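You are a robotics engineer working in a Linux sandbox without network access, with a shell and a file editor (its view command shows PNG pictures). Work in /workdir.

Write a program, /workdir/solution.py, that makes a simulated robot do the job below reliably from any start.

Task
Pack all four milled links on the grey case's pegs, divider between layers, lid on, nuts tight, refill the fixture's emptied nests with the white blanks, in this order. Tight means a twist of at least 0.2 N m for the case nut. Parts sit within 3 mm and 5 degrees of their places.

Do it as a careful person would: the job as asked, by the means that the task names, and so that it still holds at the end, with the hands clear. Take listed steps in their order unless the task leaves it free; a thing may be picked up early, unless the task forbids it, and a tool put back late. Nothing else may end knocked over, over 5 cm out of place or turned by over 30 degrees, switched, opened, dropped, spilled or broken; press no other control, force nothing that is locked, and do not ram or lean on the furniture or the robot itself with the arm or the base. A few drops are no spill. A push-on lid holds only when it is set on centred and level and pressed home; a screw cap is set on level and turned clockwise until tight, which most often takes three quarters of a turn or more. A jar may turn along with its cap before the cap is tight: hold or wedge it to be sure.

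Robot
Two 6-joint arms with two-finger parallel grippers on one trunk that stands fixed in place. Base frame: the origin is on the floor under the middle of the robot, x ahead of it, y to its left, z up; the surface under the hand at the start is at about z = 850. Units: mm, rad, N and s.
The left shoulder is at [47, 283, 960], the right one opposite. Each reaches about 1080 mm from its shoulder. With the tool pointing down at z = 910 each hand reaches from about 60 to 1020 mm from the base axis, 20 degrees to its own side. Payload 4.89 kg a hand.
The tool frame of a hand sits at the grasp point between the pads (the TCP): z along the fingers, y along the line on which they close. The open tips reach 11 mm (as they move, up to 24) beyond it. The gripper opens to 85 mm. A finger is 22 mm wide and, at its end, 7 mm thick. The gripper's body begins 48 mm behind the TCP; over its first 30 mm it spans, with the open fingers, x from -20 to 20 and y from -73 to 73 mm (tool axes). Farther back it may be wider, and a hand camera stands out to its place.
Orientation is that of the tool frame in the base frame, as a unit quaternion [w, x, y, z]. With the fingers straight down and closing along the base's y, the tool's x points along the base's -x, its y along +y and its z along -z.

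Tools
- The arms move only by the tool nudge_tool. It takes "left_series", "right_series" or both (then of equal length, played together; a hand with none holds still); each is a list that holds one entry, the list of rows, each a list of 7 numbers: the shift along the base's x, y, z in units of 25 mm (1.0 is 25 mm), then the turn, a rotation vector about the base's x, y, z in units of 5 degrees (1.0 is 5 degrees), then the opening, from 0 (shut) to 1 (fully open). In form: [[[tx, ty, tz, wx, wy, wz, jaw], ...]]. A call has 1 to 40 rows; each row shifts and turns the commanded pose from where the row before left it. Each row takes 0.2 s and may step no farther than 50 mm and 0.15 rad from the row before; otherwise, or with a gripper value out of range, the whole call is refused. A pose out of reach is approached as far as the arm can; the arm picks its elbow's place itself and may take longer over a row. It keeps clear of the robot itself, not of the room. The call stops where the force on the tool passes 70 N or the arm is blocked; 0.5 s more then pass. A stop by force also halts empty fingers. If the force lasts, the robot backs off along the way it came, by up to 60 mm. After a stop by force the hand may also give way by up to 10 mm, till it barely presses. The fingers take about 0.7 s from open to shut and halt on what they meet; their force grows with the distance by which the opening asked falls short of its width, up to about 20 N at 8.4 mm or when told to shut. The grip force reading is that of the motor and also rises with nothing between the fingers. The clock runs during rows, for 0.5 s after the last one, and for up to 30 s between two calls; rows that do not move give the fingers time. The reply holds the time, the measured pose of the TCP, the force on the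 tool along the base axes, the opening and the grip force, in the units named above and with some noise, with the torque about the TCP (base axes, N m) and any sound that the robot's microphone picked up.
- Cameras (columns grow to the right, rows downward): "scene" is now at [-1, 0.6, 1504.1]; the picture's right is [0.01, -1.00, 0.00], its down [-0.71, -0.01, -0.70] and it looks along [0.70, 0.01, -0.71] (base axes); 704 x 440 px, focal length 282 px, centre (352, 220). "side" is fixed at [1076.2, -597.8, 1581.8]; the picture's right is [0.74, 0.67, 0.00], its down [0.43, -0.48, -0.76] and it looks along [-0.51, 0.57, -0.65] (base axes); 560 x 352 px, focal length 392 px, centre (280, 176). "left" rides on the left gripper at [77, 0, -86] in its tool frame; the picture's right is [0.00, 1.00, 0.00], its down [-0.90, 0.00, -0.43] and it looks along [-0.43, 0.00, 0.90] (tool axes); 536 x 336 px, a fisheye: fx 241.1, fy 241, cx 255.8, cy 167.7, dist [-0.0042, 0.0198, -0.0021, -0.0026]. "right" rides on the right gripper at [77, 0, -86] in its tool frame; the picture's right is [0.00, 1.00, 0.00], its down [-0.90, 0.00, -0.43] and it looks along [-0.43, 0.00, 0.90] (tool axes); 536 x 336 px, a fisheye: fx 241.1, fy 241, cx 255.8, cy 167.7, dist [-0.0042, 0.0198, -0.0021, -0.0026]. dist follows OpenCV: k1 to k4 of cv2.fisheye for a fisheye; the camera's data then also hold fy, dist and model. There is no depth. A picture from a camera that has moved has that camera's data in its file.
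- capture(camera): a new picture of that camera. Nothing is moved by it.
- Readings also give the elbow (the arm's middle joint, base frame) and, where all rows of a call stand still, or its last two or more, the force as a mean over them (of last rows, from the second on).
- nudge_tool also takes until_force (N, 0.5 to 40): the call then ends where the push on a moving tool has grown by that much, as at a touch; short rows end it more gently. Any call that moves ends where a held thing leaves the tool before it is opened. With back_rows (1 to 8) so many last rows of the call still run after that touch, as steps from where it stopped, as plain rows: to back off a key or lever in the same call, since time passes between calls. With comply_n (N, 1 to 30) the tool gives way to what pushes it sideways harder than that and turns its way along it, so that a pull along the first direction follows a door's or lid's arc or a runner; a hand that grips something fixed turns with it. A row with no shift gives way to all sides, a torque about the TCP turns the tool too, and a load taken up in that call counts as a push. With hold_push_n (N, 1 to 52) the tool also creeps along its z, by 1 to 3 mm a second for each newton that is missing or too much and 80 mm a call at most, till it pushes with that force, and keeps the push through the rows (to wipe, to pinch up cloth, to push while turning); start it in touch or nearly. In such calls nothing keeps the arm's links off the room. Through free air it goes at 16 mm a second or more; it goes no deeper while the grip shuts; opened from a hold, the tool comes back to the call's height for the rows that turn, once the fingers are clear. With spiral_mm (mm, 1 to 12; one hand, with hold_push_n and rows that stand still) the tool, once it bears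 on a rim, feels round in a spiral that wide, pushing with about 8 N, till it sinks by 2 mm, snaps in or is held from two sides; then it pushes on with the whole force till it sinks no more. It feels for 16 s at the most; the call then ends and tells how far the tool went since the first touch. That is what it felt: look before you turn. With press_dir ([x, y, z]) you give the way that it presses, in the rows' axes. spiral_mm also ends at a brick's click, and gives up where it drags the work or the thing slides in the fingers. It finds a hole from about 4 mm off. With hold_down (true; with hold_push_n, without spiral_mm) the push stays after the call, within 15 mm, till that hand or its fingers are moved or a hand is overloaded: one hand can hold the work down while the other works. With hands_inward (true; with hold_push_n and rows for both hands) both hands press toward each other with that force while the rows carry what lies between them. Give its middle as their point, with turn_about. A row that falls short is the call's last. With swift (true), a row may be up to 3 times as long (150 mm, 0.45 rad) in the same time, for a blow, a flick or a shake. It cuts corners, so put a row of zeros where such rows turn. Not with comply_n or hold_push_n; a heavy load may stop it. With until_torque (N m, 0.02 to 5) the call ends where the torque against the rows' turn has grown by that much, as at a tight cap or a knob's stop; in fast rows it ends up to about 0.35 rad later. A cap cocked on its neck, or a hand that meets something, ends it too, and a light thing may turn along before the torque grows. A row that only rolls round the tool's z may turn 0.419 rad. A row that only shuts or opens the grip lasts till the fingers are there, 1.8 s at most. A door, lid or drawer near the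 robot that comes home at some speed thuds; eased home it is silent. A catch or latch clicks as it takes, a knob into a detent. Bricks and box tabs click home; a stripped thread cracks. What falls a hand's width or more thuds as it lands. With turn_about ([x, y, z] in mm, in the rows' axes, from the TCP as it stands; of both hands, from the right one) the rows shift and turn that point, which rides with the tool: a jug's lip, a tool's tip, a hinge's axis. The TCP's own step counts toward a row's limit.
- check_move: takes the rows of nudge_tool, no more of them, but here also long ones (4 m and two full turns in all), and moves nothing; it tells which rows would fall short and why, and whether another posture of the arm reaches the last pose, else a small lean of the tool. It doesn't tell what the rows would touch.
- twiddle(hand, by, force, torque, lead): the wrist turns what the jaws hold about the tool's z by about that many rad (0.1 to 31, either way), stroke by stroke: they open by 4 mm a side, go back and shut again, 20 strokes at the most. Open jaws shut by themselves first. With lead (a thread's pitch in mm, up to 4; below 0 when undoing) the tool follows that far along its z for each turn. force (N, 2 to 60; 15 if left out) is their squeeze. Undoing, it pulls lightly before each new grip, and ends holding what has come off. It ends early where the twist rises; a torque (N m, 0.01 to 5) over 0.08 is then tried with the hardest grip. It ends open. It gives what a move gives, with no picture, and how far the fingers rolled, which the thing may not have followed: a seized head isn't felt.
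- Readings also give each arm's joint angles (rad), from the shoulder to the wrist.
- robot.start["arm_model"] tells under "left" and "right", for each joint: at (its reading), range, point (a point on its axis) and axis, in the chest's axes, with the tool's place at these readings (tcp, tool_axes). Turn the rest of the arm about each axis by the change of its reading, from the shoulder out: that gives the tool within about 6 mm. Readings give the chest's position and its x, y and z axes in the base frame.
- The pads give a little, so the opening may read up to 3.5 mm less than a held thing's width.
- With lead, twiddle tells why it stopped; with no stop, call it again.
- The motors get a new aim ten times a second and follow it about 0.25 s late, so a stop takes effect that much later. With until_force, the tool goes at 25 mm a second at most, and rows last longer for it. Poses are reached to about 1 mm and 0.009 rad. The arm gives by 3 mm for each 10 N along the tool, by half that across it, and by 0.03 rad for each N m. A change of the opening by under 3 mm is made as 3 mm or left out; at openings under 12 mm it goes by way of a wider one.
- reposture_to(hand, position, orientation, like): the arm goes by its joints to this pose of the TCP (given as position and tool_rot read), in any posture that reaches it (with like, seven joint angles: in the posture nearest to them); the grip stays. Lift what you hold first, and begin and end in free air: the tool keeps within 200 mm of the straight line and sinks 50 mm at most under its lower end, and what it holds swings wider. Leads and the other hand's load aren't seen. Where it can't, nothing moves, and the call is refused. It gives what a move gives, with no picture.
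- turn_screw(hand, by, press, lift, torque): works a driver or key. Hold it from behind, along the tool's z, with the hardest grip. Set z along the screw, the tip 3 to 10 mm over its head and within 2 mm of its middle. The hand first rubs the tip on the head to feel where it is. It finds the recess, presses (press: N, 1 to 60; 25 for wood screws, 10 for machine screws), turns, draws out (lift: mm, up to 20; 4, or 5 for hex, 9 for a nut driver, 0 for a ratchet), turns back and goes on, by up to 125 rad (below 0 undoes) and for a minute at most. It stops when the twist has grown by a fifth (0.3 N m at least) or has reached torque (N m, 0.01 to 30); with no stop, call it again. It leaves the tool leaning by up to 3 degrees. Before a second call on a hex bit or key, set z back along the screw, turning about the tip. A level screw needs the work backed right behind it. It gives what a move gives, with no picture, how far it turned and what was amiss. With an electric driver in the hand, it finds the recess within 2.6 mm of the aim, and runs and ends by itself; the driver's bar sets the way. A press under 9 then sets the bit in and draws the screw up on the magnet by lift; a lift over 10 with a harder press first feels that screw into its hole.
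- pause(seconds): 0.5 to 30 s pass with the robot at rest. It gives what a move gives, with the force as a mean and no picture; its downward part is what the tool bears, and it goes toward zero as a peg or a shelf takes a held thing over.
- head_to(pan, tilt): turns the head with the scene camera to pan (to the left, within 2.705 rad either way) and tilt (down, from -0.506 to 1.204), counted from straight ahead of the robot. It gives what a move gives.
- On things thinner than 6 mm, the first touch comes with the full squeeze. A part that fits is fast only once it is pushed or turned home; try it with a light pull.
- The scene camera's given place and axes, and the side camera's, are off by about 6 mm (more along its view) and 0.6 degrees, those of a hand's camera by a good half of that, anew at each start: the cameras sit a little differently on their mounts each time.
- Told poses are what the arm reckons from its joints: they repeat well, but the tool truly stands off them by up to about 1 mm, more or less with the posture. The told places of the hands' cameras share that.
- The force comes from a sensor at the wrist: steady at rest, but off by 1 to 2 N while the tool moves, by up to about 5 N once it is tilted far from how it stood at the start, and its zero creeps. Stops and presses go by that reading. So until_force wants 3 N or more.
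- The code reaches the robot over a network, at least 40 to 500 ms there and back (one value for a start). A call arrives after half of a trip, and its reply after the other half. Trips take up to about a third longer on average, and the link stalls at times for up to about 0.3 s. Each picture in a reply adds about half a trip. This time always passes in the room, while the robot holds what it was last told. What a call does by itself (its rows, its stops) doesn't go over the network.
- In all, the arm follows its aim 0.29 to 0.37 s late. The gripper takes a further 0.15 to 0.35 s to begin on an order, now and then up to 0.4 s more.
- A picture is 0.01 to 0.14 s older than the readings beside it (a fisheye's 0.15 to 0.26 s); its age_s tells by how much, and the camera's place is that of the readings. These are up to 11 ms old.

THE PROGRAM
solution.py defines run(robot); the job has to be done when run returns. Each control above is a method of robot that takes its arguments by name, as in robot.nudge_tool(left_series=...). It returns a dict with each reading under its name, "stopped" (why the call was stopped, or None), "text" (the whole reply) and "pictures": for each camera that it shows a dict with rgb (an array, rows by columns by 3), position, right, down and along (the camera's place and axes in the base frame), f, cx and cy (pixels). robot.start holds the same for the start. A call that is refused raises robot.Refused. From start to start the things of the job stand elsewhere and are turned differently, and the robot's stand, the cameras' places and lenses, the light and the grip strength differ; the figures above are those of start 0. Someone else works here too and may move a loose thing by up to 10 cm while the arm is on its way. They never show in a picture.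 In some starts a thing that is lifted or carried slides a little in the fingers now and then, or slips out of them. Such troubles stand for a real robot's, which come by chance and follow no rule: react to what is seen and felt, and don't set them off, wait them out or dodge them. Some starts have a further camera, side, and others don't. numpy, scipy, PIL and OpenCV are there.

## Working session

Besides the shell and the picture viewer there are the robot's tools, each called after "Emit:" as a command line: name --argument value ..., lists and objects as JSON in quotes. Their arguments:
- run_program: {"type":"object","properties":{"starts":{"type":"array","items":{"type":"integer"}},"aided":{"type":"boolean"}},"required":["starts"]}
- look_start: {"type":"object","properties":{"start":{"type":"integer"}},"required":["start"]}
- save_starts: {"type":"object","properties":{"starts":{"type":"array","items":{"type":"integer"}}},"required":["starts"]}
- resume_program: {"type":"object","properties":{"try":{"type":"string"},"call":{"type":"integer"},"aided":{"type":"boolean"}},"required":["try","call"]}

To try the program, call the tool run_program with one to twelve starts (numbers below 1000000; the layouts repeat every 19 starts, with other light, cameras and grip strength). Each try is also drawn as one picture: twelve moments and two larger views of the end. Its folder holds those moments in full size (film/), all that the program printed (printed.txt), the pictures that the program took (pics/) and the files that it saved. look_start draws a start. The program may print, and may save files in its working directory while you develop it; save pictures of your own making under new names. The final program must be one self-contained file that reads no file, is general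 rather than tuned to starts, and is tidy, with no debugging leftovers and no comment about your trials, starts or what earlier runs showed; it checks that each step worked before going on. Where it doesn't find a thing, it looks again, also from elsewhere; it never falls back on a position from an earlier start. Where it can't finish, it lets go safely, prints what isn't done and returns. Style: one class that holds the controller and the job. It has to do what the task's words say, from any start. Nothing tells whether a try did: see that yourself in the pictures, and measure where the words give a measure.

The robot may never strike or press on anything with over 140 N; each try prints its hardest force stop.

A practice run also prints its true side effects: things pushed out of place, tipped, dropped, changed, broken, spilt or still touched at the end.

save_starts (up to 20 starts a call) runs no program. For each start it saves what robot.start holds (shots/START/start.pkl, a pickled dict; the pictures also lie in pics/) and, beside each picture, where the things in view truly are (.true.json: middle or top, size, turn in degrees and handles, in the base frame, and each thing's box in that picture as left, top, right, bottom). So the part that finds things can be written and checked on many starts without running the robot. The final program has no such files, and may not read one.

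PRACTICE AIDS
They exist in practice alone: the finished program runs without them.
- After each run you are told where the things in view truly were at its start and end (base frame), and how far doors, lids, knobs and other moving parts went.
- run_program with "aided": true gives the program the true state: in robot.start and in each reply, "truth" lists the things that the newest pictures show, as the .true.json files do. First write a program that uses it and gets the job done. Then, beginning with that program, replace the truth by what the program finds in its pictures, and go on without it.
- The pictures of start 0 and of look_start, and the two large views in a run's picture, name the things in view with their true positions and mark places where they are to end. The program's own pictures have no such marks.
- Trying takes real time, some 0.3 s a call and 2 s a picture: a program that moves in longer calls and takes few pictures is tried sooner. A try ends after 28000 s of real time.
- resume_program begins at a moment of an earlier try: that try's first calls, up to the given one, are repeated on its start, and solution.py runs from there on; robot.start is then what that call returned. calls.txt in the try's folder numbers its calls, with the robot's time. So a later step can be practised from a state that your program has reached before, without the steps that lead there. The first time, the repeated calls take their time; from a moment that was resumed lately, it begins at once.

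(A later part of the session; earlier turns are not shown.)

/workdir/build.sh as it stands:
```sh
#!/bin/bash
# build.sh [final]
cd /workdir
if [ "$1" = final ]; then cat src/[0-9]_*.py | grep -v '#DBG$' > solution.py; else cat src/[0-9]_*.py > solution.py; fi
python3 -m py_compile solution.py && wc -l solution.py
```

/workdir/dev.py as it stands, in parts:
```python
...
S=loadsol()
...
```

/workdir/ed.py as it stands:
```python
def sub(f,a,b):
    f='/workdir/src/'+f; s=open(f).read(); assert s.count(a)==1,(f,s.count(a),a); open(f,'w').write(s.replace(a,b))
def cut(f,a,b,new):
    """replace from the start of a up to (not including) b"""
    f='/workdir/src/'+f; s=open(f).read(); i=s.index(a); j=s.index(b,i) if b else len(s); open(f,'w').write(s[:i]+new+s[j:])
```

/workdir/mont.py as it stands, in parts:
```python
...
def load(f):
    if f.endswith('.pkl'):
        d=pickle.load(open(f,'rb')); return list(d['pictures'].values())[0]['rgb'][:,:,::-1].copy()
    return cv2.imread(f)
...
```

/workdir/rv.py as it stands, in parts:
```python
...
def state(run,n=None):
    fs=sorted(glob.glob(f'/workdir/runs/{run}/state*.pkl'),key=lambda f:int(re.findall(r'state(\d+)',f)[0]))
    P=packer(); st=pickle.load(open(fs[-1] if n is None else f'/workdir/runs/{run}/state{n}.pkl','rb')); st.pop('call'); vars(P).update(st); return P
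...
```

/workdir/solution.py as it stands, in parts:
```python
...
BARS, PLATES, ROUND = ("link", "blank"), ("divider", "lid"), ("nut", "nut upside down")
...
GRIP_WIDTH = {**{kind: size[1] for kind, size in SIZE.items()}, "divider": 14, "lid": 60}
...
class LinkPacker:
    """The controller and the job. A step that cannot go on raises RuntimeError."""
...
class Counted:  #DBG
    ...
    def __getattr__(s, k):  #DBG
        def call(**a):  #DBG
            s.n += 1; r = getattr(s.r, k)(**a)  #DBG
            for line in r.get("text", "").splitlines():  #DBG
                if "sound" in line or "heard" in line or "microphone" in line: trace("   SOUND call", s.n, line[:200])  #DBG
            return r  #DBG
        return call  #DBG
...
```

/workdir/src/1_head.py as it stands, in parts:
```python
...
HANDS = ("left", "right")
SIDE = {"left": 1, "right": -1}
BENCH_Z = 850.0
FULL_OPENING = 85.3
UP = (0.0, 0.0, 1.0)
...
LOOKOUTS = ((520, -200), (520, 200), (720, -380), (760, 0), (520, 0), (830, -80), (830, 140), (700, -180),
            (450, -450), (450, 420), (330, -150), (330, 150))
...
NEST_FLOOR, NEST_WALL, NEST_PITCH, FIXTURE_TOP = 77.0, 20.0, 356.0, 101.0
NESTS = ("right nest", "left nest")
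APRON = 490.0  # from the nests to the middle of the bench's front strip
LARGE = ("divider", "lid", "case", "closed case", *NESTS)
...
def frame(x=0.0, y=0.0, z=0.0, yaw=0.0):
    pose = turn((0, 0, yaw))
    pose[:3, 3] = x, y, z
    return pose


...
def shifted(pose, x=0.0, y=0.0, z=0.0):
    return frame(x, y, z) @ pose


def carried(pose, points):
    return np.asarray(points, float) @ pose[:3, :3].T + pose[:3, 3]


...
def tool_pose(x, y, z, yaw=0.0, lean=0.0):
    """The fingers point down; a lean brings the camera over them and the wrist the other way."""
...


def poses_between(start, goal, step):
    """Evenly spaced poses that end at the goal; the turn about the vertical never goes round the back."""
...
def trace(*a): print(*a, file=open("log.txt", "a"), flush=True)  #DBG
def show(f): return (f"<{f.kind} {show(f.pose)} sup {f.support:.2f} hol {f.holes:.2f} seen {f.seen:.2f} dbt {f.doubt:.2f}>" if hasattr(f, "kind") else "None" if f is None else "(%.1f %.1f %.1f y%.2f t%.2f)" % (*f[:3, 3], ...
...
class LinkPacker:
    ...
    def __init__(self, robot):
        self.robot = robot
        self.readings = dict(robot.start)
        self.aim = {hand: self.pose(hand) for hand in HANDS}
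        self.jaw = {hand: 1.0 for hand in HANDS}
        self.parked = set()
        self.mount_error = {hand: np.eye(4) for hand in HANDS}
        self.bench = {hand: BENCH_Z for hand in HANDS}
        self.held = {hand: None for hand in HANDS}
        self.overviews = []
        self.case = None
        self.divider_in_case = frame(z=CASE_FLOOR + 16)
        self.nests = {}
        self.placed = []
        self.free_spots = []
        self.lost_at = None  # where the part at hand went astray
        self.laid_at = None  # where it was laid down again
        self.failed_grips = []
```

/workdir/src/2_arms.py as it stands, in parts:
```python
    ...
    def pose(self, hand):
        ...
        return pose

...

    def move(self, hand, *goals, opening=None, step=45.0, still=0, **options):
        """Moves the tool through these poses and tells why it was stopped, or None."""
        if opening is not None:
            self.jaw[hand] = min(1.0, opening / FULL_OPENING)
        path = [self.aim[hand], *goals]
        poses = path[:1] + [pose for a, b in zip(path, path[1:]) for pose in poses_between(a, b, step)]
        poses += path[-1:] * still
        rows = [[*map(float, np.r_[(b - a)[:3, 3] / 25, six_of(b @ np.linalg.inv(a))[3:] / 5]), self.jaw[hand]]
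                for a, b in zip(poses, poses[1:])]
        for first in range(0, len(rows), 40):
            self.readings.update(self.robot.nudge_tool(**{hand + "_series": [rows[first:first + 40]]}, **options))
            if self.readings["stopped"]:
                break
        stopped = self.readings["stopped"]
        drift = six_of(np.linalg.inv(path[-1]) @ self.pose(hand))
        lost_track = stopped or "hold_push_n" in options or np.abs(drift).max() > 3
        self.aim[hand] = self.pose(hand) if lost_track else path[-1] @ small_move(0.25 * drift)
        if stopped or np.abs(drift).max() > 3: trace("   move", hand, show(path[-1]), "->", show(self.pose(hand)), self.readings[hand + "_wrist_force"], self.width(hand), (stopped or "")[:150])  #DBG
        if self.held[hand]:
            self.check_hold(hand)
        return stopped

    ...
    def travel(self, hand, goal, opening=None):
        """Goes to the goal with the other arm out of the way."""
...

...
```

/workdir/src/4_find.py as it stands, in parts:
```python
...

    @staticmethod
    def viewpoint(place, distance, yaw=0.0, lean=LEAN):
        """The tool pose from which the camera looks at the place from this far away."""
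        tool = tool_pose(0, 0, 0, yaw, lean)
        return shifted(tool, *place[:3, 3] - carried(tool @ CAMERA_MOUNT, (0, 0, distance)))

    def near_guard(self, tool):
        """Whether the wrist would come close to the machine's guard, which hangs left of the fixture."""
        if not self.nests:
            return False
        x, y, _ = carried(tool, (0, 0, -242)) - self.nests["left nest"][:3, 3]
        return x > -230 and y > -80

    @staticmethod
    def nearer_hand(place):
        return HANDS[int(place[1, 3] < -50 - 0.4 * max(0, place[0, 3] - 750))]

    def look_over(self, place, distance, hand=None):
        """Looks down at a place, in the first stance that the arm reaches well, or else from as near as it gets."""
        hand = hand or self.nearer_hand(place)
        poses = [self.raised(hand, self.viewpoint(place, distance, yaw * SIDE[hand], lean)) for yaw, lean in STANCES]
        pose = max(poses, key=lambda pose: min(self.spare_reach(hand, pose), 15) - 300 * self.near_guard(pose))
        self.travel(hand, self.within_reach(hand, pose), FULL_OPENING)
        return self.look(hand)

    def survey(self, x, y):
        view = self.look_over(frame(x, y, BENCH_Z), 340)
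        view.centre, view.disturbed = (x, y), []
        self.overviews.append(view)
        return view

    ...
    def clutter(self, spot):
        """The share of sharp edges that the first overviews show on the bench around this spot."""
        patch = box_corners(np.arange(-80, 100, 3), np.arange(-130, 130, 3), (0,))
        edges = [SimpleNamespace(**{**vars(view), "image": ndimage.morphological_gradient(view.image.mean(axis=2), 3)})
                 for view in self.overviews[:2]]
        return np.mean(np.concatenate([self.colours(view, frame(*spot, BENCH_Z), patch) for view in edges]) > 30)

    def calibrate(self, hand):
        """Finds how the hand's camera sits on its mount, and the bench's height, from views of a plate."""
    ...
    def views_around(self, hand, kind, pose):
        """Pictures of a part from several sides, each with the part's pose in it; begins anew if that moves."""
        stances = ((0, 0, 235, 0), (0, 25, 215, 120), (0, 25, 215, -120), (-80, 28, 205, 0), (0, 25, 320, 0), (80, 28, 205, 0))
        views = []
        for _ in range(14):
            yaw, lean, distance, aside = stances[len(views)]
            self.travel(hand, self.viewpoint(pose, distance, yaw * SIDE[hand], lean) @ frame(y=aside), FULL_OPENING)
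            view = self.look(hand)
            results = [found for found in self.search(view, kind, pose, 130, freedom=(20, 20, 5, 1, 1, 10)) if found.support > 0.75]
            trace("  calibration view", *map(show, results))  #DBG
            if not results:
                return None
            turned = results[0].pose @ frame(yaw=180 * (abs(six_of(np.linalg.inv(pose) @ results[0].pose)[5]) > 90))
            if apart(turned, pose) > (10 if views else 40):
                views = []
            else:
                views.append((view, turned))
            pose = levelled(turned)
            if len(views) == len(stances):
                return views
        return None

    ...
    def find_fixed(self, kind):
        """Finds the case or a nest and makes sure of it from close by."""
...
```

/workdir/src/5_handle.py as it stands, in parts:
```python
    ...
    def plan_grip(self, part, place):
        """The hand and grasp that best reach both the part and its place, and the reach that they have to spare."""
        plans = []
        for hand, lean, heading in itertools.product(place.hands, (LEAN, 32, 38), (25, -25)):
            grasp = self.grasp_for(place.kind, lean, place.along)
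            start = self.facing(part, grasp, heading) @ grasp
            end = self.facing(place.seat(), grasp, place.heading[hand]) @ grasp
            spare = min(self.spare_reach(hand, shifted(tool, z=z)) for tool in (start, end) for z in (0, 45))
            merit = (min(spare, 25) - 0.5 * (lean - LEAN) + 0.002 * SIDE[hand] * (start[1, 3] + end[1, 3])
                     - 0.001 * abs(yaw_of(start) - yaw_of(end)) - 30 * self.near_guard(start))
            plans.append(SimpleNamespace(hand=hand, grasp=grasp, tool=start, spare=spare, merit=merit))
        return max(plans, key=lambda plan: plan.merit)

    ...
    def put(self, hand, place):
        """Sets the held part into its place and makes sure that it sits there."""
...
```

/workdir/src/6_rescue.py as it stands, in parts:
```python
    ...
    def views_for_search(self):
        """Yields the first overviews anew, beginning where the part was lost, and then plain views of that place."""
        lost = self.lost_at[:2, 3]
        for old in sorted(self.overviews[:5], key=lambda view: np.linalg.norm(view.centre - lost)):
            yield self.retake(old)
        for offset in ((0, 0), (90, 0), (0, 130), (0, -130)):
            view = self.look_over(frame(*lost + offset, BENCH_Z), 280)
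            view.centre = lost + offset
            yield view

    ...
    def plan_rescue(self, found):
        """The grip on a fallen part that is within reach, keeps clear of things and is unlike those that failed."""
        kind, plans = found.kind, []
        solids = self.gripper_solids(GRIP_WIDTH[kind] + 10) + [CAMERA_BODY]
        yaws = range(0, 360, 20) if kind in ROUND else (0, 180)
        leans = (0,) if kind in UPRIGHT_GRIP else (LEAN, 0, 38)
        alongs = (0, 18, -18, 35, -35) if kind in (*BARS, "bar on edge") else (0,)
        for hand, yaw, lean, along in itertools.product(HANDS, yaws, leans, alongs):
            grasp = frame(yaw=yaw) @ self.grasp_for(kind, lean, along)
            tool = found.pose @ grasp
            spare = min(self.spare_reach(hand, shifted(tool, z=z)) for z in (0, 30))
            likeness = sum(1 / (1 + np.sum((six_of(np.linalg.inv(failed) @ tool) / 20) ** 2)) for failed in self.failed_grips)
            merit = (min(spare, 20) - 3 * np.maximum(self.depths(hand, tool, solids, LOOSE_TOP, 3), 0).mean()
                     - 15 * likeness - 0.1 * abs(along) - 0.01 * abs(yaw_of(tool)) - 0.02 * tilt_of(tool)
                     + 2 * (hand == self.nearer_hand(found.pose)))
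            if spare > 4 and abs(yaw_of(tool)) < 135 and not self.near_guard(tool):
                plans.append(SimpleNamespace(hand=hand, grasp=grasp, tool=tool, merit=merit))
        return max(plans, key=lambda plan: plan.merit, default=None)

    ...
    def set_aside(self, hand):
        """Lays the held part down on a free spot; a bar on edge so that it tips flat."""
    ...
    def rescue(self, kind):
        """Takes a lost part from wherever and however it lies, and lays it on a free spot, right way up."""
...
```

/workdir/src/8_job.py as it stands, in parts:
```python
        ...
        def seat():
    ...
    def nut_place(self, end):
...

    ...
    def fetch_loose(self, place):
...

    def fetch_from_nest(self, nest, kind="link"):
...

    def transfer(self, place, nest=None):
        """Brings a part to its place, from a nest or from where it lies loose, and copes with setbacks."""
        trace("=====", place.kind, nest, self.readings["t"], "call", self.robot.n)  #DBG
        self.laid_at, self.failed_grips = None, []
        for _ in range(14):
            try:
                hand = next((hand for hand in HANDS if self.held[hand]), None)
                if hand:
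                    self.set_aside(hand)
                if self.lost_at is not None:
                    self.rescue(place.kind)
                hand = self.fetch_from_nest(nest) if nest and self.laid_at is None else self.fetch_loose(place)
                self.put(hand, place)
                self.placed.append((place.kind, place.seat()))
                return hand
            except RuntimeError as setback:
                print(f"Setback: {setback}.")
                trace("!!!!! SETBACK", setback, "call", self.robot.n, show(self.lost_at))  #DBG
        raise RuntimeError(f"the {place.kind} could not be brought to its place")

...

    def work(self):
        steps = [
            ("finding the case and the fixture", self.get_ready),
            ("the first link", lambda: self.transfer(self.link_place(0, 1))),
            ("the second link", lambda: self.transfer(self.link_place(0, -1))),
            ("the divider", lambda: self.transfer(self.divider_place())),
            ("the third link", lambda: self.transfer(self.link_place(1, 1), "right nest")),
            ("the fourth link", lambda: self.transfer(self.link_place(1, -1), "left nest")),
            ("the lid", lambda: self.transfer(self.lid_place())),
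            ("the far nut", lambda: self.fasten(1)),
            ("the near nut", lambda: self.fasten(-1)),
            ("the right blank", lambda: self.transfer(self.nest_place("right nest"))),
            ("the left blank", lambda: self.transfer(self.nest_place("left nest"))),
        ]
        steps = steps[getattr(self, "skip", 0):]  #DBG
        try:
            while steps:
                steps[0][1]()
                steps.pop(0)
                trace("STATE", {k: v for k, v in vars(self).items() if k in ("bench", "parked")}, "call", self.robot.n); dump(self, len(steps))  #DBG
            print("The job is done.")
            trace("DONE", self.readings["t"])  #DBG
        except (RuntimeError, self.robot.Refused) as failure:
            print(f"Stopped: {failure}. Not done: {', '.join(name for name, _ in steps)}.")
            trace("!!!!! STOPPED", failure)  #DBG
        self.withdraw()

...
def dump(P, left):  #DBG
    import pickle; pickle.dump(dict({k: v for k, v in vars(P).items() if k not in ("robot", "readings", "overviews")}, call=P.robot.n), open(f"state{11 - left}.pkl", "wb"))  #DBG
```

```bash
cd /workdir && ./build.sh; ls runs/018_start13/pics; cat runs/018_start13/log.txt | cut -c1-250; python3 - <<'EOF'
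import cv2,numpy as np,glob
fs=[f for f in sorted(glob.glob('runs/018_start13/pics/*.png')) if not f.split('/')[-1].startswith('000')]
ims=[cv2.resize(cv2.imread(f),(800,500),interpolation=cv2.INTER_CUBIC) for f in fs]
print(fs)
while len(ims)<4: ims.append(ims[0]*0)
cv2.imwrite('v/a.png',np.vstack([np.hstack(ims[:2]),np.hstack(ims[2:4])]))
EOF
```

```text
1394 solution.py
000_left.json
000_left.png
000_right.json
000_right.png
000_scene.json
000_scene.png
000_side.json
000_side.png
006_scene.json
006_scene.png
009_right.json
009_right.png
011_right.json
011_right.png
013_right.json
013_right.png
   picture 1 right (650.7 99.6 1250.6 y89.98 t69.96) 85.1 t 17.1
   picture 2 right (760.5 100.0 1150.8 y89.94 t89.94) 85.1 t 19.5
   move right (700.0 330.0 1120.0 y90.00 t70.00) -> (731.3 220.4 1136.3 y90.19 t80.71) [3.3, 2.1, 1.2] 85.1 stopped in row 5 (right hand): the arm was blocked; the commanded pose is now the measured one
   picture 3 right (731.3 220.4 1136.3 y90.19 t80.71) 85.1 t 21.6
['runs/018_start13/pics/006_scene.png', 'runs/018_start13/pics/009_right.png', 'runs/018_start13/pics/011_right.png', 'runs/018_start13/pics/013_right.png']
```

View /workdir/v/a.png

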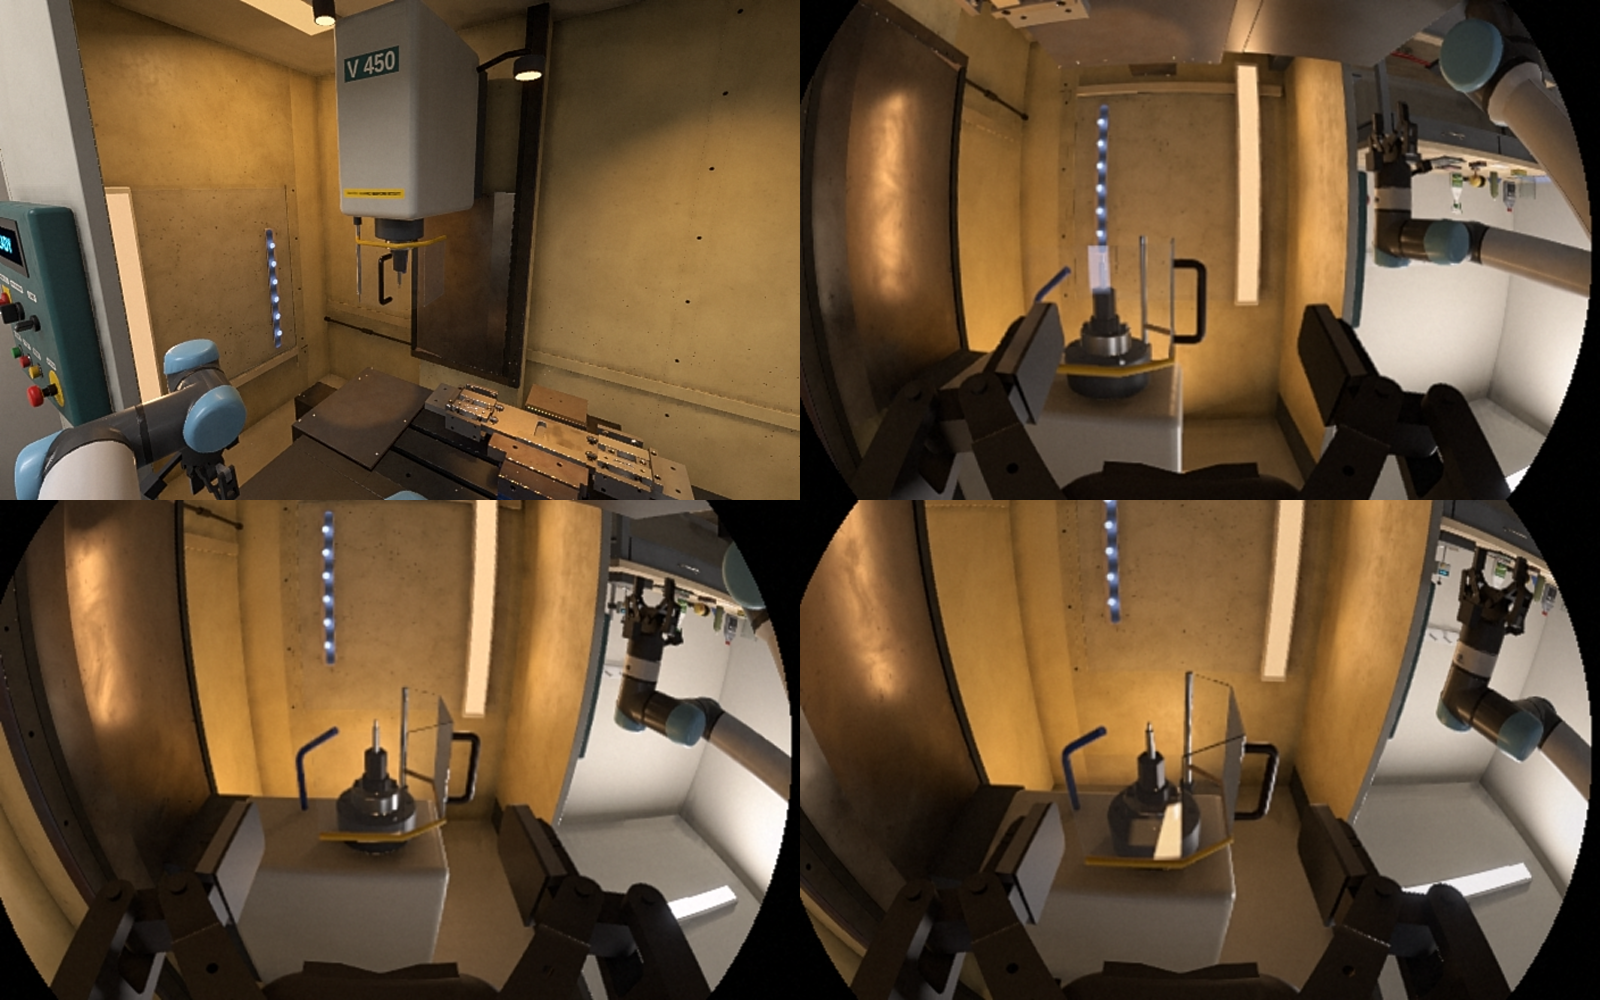

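```bash
cd /workdir && cat > t23.py <<'EOF'
import json,numpy as np,cv2
from scipy import optimize
R='runs/018_start13/pics/'
cams={k:json.load(open(R+f+'.json')) for k,f in dict(s='006_scene',a='009_right',b='011_right',c='013_right').items()}
def proj(k,p):
    c=cams[k]; l=np.array([c['right'],c['down'],c['along']])@(p-np.array(c['position']))
    if k=='s': return (l[:2]/l[2]*c['f']+[c['cx'],c['cy']]+.5)*800/704
    r=np.hypot(*l[:2]); a=np.arctan2(r,l[2]); return (l[:2]/r*a*np.polyval([*c['dist'][::-1],1],a*a)*c['f']+[c['cx'],c['cy']]+.5)*800/536
F={'bar far end':dict(s=(445,237),b=(321,337),c=(286,362)),
 'bar corner1':dict(s=(420,245),b=(407,335),c=(385,362),a=(335,373)),
 'bar corner2':dict(s=(385,246),b=(445,320),c=(430,342),a=(372,362)),
 'handle bottom':dict(s=(380,302),b=(475,237),c=(473,248),a=(403,263)),
 'handle top':dict(s=(381,260),b=(470,298),c=(462,312),a=(400,338)),
 'guard bottom c2':dict(b=(452,227),c=(443,238),a=(373,240)),
 'head corner':dict(s=(408,220),b=(445,372)),
 'head far corner':dict(s=(477,205),b=(205,372)),
 'tool tip':dict(s=(401,289),b=(376,220),c=(350,223)),
 'post bottom':dict(s=(360,304),b=(405,188),c=(388,172),a=(343,236)),
}
for n,o in F.items():
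    r=optimize.least_squares(lambda p:np.concatenate([proj(k,p)-v for k,v in o.items()]),[750,500,1350]); print(n,(r.x-[806,307,0]).round(0),np.abs(r.fun).max().round(1))
EOF
python3 t23.py
```

```text
bar far end [  44.  118. 1413.] 1.0
bar corner1 [ -86.  126. 1415.] 4.9
bar corner2 [-146.  172. 1421.] 8.1
handle bottom [-184.  182. 1277.] 3.0
handle top [-185.  180. 1383.] 2.0
guard bottom c2 [-140.  144. 1242.] 3.9
head corner [-150.  122. 1484.] 2.5
head far corner [ 253.  103. 1491.] 0.1
tool tip [ -38.  215. 1266.] 0.4
post bottom [ -87.  314. 1240.] 7.2
```

```bash
cd /workdir && grep -n "near_guard\|within_reach\|overviews" src/*.py | cut -c1-190; python3 - <<'EOF'
from ed import *
cut('2_arms.py','    @staticmethod\n    def spare_reach','    def move(','''    @staticmethod
    def wrist_joints(hand, tool):
        """The joint at the forearm's end and the one behind the tool, with the tool at this pose."""
        wrist, offset = carried(tool, (0, 0, -242.0)), 133.3 * SIDE[hand]
        x, y, _ = wrist - SHOULDER[hand]
        heading = np.arctan2(y, x) + np.arcsin(offset / max(np.hypot(x, y), 134.0))
        across = np.array([-np.sin(heading), np.cos(heading), 0.0])
        axis = np.cross(tool[:3, 2], across)
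        return np.array([wrist + offset * across - 99.7 * axis / np.linalg.norm(axis), wrist])

    def spare_reach(self, hand, tool):
        """How much farther the arm could stretch with its tool at this pose."""
        return ARM_LENGTH - float(np.linalg.norm(self.wrist_joints(hand, tool)[0] - SHOULDER[hand]))

    def near_guard(self, hand, tool):
        """Whether the wrist would come close to the spindle's guard."""
        if not self.nests:
            return False
        gaps = np.maximum(carried(self.nests["left nest"], GUARD_CORNER) - self.wrist_joints(hand, tool), 0)
        return np.linalg.norm(gaps, axis=1).min() < 85

    def within_reach(self, hand, tool):
        """The pose, taken to the right as far as the guard needs and drawn back as far as the arm does."""
        poses = (shifted(tool, y=-aside) for aside in range(0, 400, 5))
        tool = next((pose for pose in poses if not self.near_guard(hand, pose)), tool)
        poses = (shifted(tool, x=-back) for back in range(0, 200, 5))
        return next((pose for pose in poses if self.spare_reach(hand, pose) > 8), tool)

''')
sub('1_head.py','BENCH_Z = 850.0\n','SHOULDER = {hand: (60.0, 420.0 * SIDE[hand], 960.0) for hand in HANDS}\nARM_LENGTH = 817.2\nBENCH_Z = 850.0\n')
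sub('1_head.py','APRON = 490.0','GUARD_CORNER = (-180.0, 118.0, 313.0)  # from the left nest; the spindle\'s guard lies beyond it on all three axes\nAPRON = 490.0')
cut('4_find.py','    def near_guard','    @staticmethod\n    def nearer_hand','')
sub('4_find.py','self.near_guard(pose)','self.near_guard(hand, pose)')
sub('5_handle.py','self.near_guard(start)','self.near_guard(hand, shifted(start, z=72))')
sub('6_rescue.py','not self.near_guard(tool)','not self.near_guard(hand, shifted(tool, z=30))')
sub('4_find.py','''            self.travel(hand, self.viewpoint(pose, distance, yaw * SIDE[hand], lean) @ frame(y=aside), FULL_OPENING)
''','''            tool = self.viewpoint(pose, distance, yaw * SIDE[hand], lean) @ frame(y=aside)
            self.travel(hand, self.within_reach(hand, tool), FULL_OPENING)
''')
sub('4_find.py','(10 if views else 40)','(22 if views else 40)')
sub('6_rescue.py','sorted(self.overviews[:5],','sorted(self.first_views,')
sub('1_head.py','        self.overviews = []\n','        self.overviews = []\n        self.first_views = []  # of the whole work area, before anything was moved\n')
cut('8_job.py','    def transfer(','    def work(','''    def persist(self, attempts, action, *arguments):
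        """Tries the action again after each setback, so many times at most, and returns its result."""
        for _ in range(attempts):
            try:
                return action(*arguments)
            except RuntimeError as setback:
                print(f"Setback: {setback}.")
                trace("!!!!! SETBACK", setback, "call", self.robot.n, show(self.lost_at))  #DBG
        raise RuntimeError("too many setbacks")

    def bring(self, place, nest):
        """One attempt to bring a part to its place, from whatever state the attempt before left it in."""
        for hand in HANDS:
            if self.held[hand]:
                self.set_aside(hand)
        if self.lost_at is not None:
            self.rescue(place.kind)
        hand = self.fetch_from_nest(nest) if nest and self.laid_at is None else self.fetch_loose(place)
        self.put(hand, place)
        self.placed.append((place.kind, place.seat()))
        return hand

    def transfer(self, place, nest=None):
        """Brings a part to its place, from a nest or from where it lies loose, and tells with which hand."""
        trace("=====", place.kind, nest, self.readings["t"], "call", self.robot.n)  #DBG
        self.laid_at, self.failed_grips = None, []
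        return self.persist(14, self.bring, place, nest)

    def fasten(self, end):
        """Sets a nut on this end's stud and tightens it."""
        place = self.nut_place(end)
        hand = self.transfer(place)
        for _ in range(4):
            tight = self.persist(3, self.tighten, hand, end)
            height = self.persist(3, self.nut_height, hand, end)
            if tight and (height is None or height < 2):
                return
            if height is None:
                _, self.lost_at = self.placed.pop()
                hand = self.transfer(place)
        raise RuntimeError("a nut did not get tight")

    def get_ready(self):
        """Checks the cameras, and finds the case, the nests and some free spots to lay things on."""
        self.first_views = [self.survey(*lookout) for lookout in LOOKOUTS[:2]]
        for hand in HANDS[::-1]:
            self.calibrate(hand)
        self.first_views += [self.survey(*lookout) for lookout in LOOKOUTS[2:4]]
        self.case = self.find_fixed("case")
        nest = self.find_fixed("right nest")
        self.nests = {"right nest": nest, "left nest": nest @ frame(y=NEST_PITCH)}
        self.first_views.append(self.survey(*carried(nest, (30, NEST_PITCH - 100, 0))[:2]))
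        spots = [(nest[0, 3] - APRON, y) for y in (0, 120, -120)]
        self.free_spots = sorted(spots, key=lambda spot: round(self.clutter(spot), 2))
        trace("  spots", [(np.round(s), round(self.clutter(s), 4)) for s in self.free_spots])  #DBG

''')
sub('8_job.py','("finding the case and the fixture", self.get_ready)','("finding the case and the fixture", lambda: self.persist(3, self.get_ready))')
sub('4_find.py','for view in self.overviews[:2]]','for view in self.first_views[:2]]')
sub('8_job.py','("robot", "readings", "overviews")','("robot", "readings", "overviews", "first_views")')
EOF
./build.sh; cat dev.py | head -30; cat > t24.py <<'EOF'
from rv import *
P=state('016_start51')
N=P.nests['left nest'][:3,3]
def gap(t,h='left'): return np.linalg.norm(np.maximum(S.carried(P.nests['left nest'],S.GUARD_CORNER)-P.wrist_joints(h,t),0),axis=1).round(), (P.wrist_joints(h,t)-N*[1,1,0]).round()
for t in [S.tool_pose(805,207,1080,0,10),S.tool_pose(765,226,1080,0,9),S.tool_pose(806,288,1000,-90,25.5),S.tool_pose(716,288,994,-90,25.5),S.tool_pose(716-70,288,1064,-90,25.5),S.tool_pose(806,288+0,1064,-90,25.5),S.tool_pose(491,220,954,9,25.5),S.tool_pose(561,290,954,9,25.5)]: print(*gap(t))
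for p in S.poses_between(S.tool_pose(806,288,994,-90,25.5),S.tool_pose(330,430,1080),44): print(gap(p)[0], (P.within_reach('left',p)-p)[:3,3])
EOF
python3 t24.py
```

```text
src/1_head.py:261:        self.overviews = []
src/2_arms.py:22:    def within_reach(self, hand, tool):
src/2_arms.py:98:        way = [self.within_reach(hand, pose) for pose in [self.aim[hand], *poses_between(self.aim[hand], goal, step - 1)]]
src/2_arms.py:100:        way = [self.within_reach(hand, shifted(pose, z=max(0.0, z - pose[2, 3]))) for pose, z in zip(way, heights)]
src/4_find.py:10:    def near_guard(self, tool):
src/4_find.py:25:        pose = max(poses, key=lambda pose: min(self.spare_reach(hand, pose), 15) - 300 * self.near_guard(pose))
src/4_find.py:26:        self.travel(hand, self.within_reach(hand, pose), FULL_OPENING)
src/4_find.py:32:        self.overviews.append(view)
src/4_find.py:36:        """What these overviews show of one kind of thing, the best matched first."""
src/4_find.py:52:            for found in self.sightings(kind, [self.survey(*lookout)] if lookout else self.overviews)[:3]:
src/4_find.py:66:        """The share of sharp edges that the first overviews show on the bench around this spot."""
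src/4_find.py:69:                 for view in self.overviews[:2]]
src/5_handle.py:29:                     - 0.001 * abs(yaw_of(start) - yaw_of(end)) - 30 * self.near_guard(start))
src/5_handle.py:83:        for view in self.overviews:
src/6_rescue.py:19:        """Yields the first overviews anew, beginning where the part was lost, and then plain views of that place."""
src/6_rescue.py:21:        for old in sorted(self.overviews[:5], key=lambda view: np.linalg.norm(view.centre - lost)):
src/6_rescue.py:101:            if spare > 4 and abs(yaw_of(tool)) < 135 and not self.near_guard(tool):
src/6_rescue.py:115:            self.travel(plan.hand, self.within_reach(plan.hand, over), FULL_OPENING)
src/8_job.py:193:    import pickle; pickle.dump(dict({k: v for k, v in vars(P).items() if k not in ("robot", "readings", "overviews")}, call=P.robot.n), open(f"state{11 - left}.pkl", "wb")) 
1407 solution.py
import pickle,glob,json,sys,os,cv2,numpy as np,importlib.util,types
def loadsol(files=None):
    src=''.join(open(f).read() for f in (files or sorted(glob.glob('/workdir/src/[0-9]_*.py'))))
    m=types.ModuleType('sol'); exec(compile(src,'sol','exec'),m.__dict__); return m
S=loadsol()
class FR:
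    def __init__(s,st): s.start=st
def packer(st=None):
    return S.LinkPacker(FR(st or pickle.load(open('/workdir/shots/0/start.pkl','rb'))))
def pkl(P,f):
    d=pickle.load(open(f,'rb')); h=list(d['pictures'])[0]
    return P.view_of(h,d['pictures'][h],d['last'][h+'_gripper_width'])
def png(P,f,width=85.3):
    pic=json.load(open(f[:-4]+'.json')); pic['rgb']=cv2.imread(f)[:,:,::-1].copy(); pic['dist']=np.array(pic['dist'])
    told=np.eye(4); told[:3,:3]=np.array([pic['right'],pic['down'],pic['along']]).T; told[:3,3]=pic['position']
    return P.view_of('left' if 'left' in os.path.basename(f) else 'right',pic,told@np.linalg.inv(S.CAMERA_MOUNT@S.frame(0,.6,-.4)),width)
def draw(P,v,items=(),sc=2,mask=True,inside=None):
    im=cv2.resize(v.lens['rgb'][:,:,::-1],None,fx=sc,fy=sc,interpolation=cv2.INTER_CUBIC)
    if mask:
        cs,_=cv2.findContours(cv2.resize(v.clear.astype(np.uint8),None,fx=sc,fy=sc,interpolation=0),cv2.RETR_LIST,1); cv2.drawContours(im,cs,-1,(255,0,255),1)
    for it in items:
        k,T=(it.kind,it.pose) if hasattr(it,'kind') else it
        M=P.visible_edges(v,S.MODELS[k],T,inside)
        for u in P.project(v,S.carried(T,M[:,:3])): cv2.circle(im,tuple(((u*sc+(sc-1)/2)*16).astype(int)),14,(0,255,0),-1,cv2.LINE_AA,4)
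    return im
def d(f): return f'{f.kind} {np.round(f.pose[:3,3],1)} yaw {S.yaw_of(f.pose):.2f} tilt {S.tilt_of(f.pose):.2f} sup {f.support:.2f} holes {f.holes:.2f} seen {f.seen:.2f} doubt {f.doubt:.2f}'
[ 75. 218.] [[ -43.   43. 1336.]
 [  41. -100. 1318.]]
[ 58. 199.] [[ -90.   60. 1335.]
 [  -3.  -81. 1319.]]
[ 96. 242.] [[ -80.   23. 1225.]
 [   0. -123. 1218.]]
[ 96. 242.] [[-168.   24. 1220.]
 [ -90. -123. 1212.]]
[108. 241.] [[-235.   25. 1290.]
 [-160. -123. 1282.]]
[ 95. 241.] [[ -80.   23. 1289.]
 [   0. -123. 1282.]]
[122. 203.] [[-290.   71. 1214.]
 [-212.  -70. 1172.]]
[ 62. 136.] [[-236.  130. 1215.]
 [-142.   -0. 1172.]]
[ 77. 221.] [  0. -10.   0.]
[ 56. 198.] [  0. -35.   0.]
[ 36. 174.] [  0. -60.   0.]
[ 42. 150.] [  0. -80.   0.]
[ 81. 127.] [  0. -75.   0.]
[127. 105.] [0. 0. 0.]
[175. 102.] [0. 0. 0.]
[227. 122.] [0. 0. 0.]
[280. 157.] [0. 0. 0.]
[336. 201.] [0. 0. 0.]
[393. 247.] [0. 0. 0.]
[451. 296.] [0. 0. 0.]
```

```bash
cd /workdir && cat > exp3.py <<'EOF'

class Dropper(Counted):
    P = None; countdown = None; drops = 0
    def nudge_tool(s, **a):
        P = s.P; hand = "left" if "left_series" in a else "right"; rows = a[hand + "_series"][0]; held = P.held[hand]
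        real = Counted.__getattr__(s, "nudge_tool")
        if not held or s.countdown is None or held.kind not in (*BARS, *PLATES, "nut") or P.lost_at is not None: return real(**a)
        if s.countdown >= len(rows):
            s.countdown -= len(rows); return real(**a)
        k, s.countdown = s.countdown, None; wide = min(1.0, (GRIP_WIDTH[held.kind] + 9) / 85)
        first = [r[:6] + [r[6] if i < k else wide] for i, r in enumerate(rows[:k + 3] + [[0.0] * 7] * 3)][:40]
        real(**{hand + "_series": [first]})
        r = dict(real(**{hand + "_series": [[[0.0] * 7] * 2]}))
        t = Counted.__getattr__(s, "capture")(camera=hand); P.shots += 1; at = np.array(r[hand + "_position"])
        trace("DROPPED", held.kind, at, r[hand + "_gripper_width"], [(t["centre"], t.get("yaw"), t.get("tilt")) for t in t.get("truth", []) if held.kind in t["name"] and "case" != t["name"][-4:] and "alum" not in t["name"] and np.hypot(*(t["centre"] - at)[:2]) < 200])
        if r[hand + "_gripper_width"] > 5 and rows[k + 3:]: return real(**{**a, hand + "_series": [rows[k + 3:]]})
        r["stopped"] = "the thing left the tool" if r[hand + "_gripper_width"] <= 5 else None
        return r
def run(robot):
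    R = Dropper(robot); P = R.P = LinkPacker(R); transfer = P.transfer
    rng = np.random.default_rng(int(abs(robot.start["left_position"][0]) * 10) + SEED)
    def dropping(place, nest=None):
        R.countdown = None if rng.random() > SHARE else int(rng.integers(2, 12) if rng.random() < 0.5 else rng.integers(8, 34))
        return transfer(place, nest)
    P.transfer = dropping
    P.work()
EOF
cat > mk3.sh <<'EOF'
#!/bin/bash
cd /workdir; ./build.sh; echo "SEED, SHARE = $1, ${2:-0.6}" >> solution.py; cat exp3.py >> solution.py; python3 -m py_compile solution.py
EOF
chmod +x mk3.sh; ./build.sh
```

```text
1407 solution.py
```

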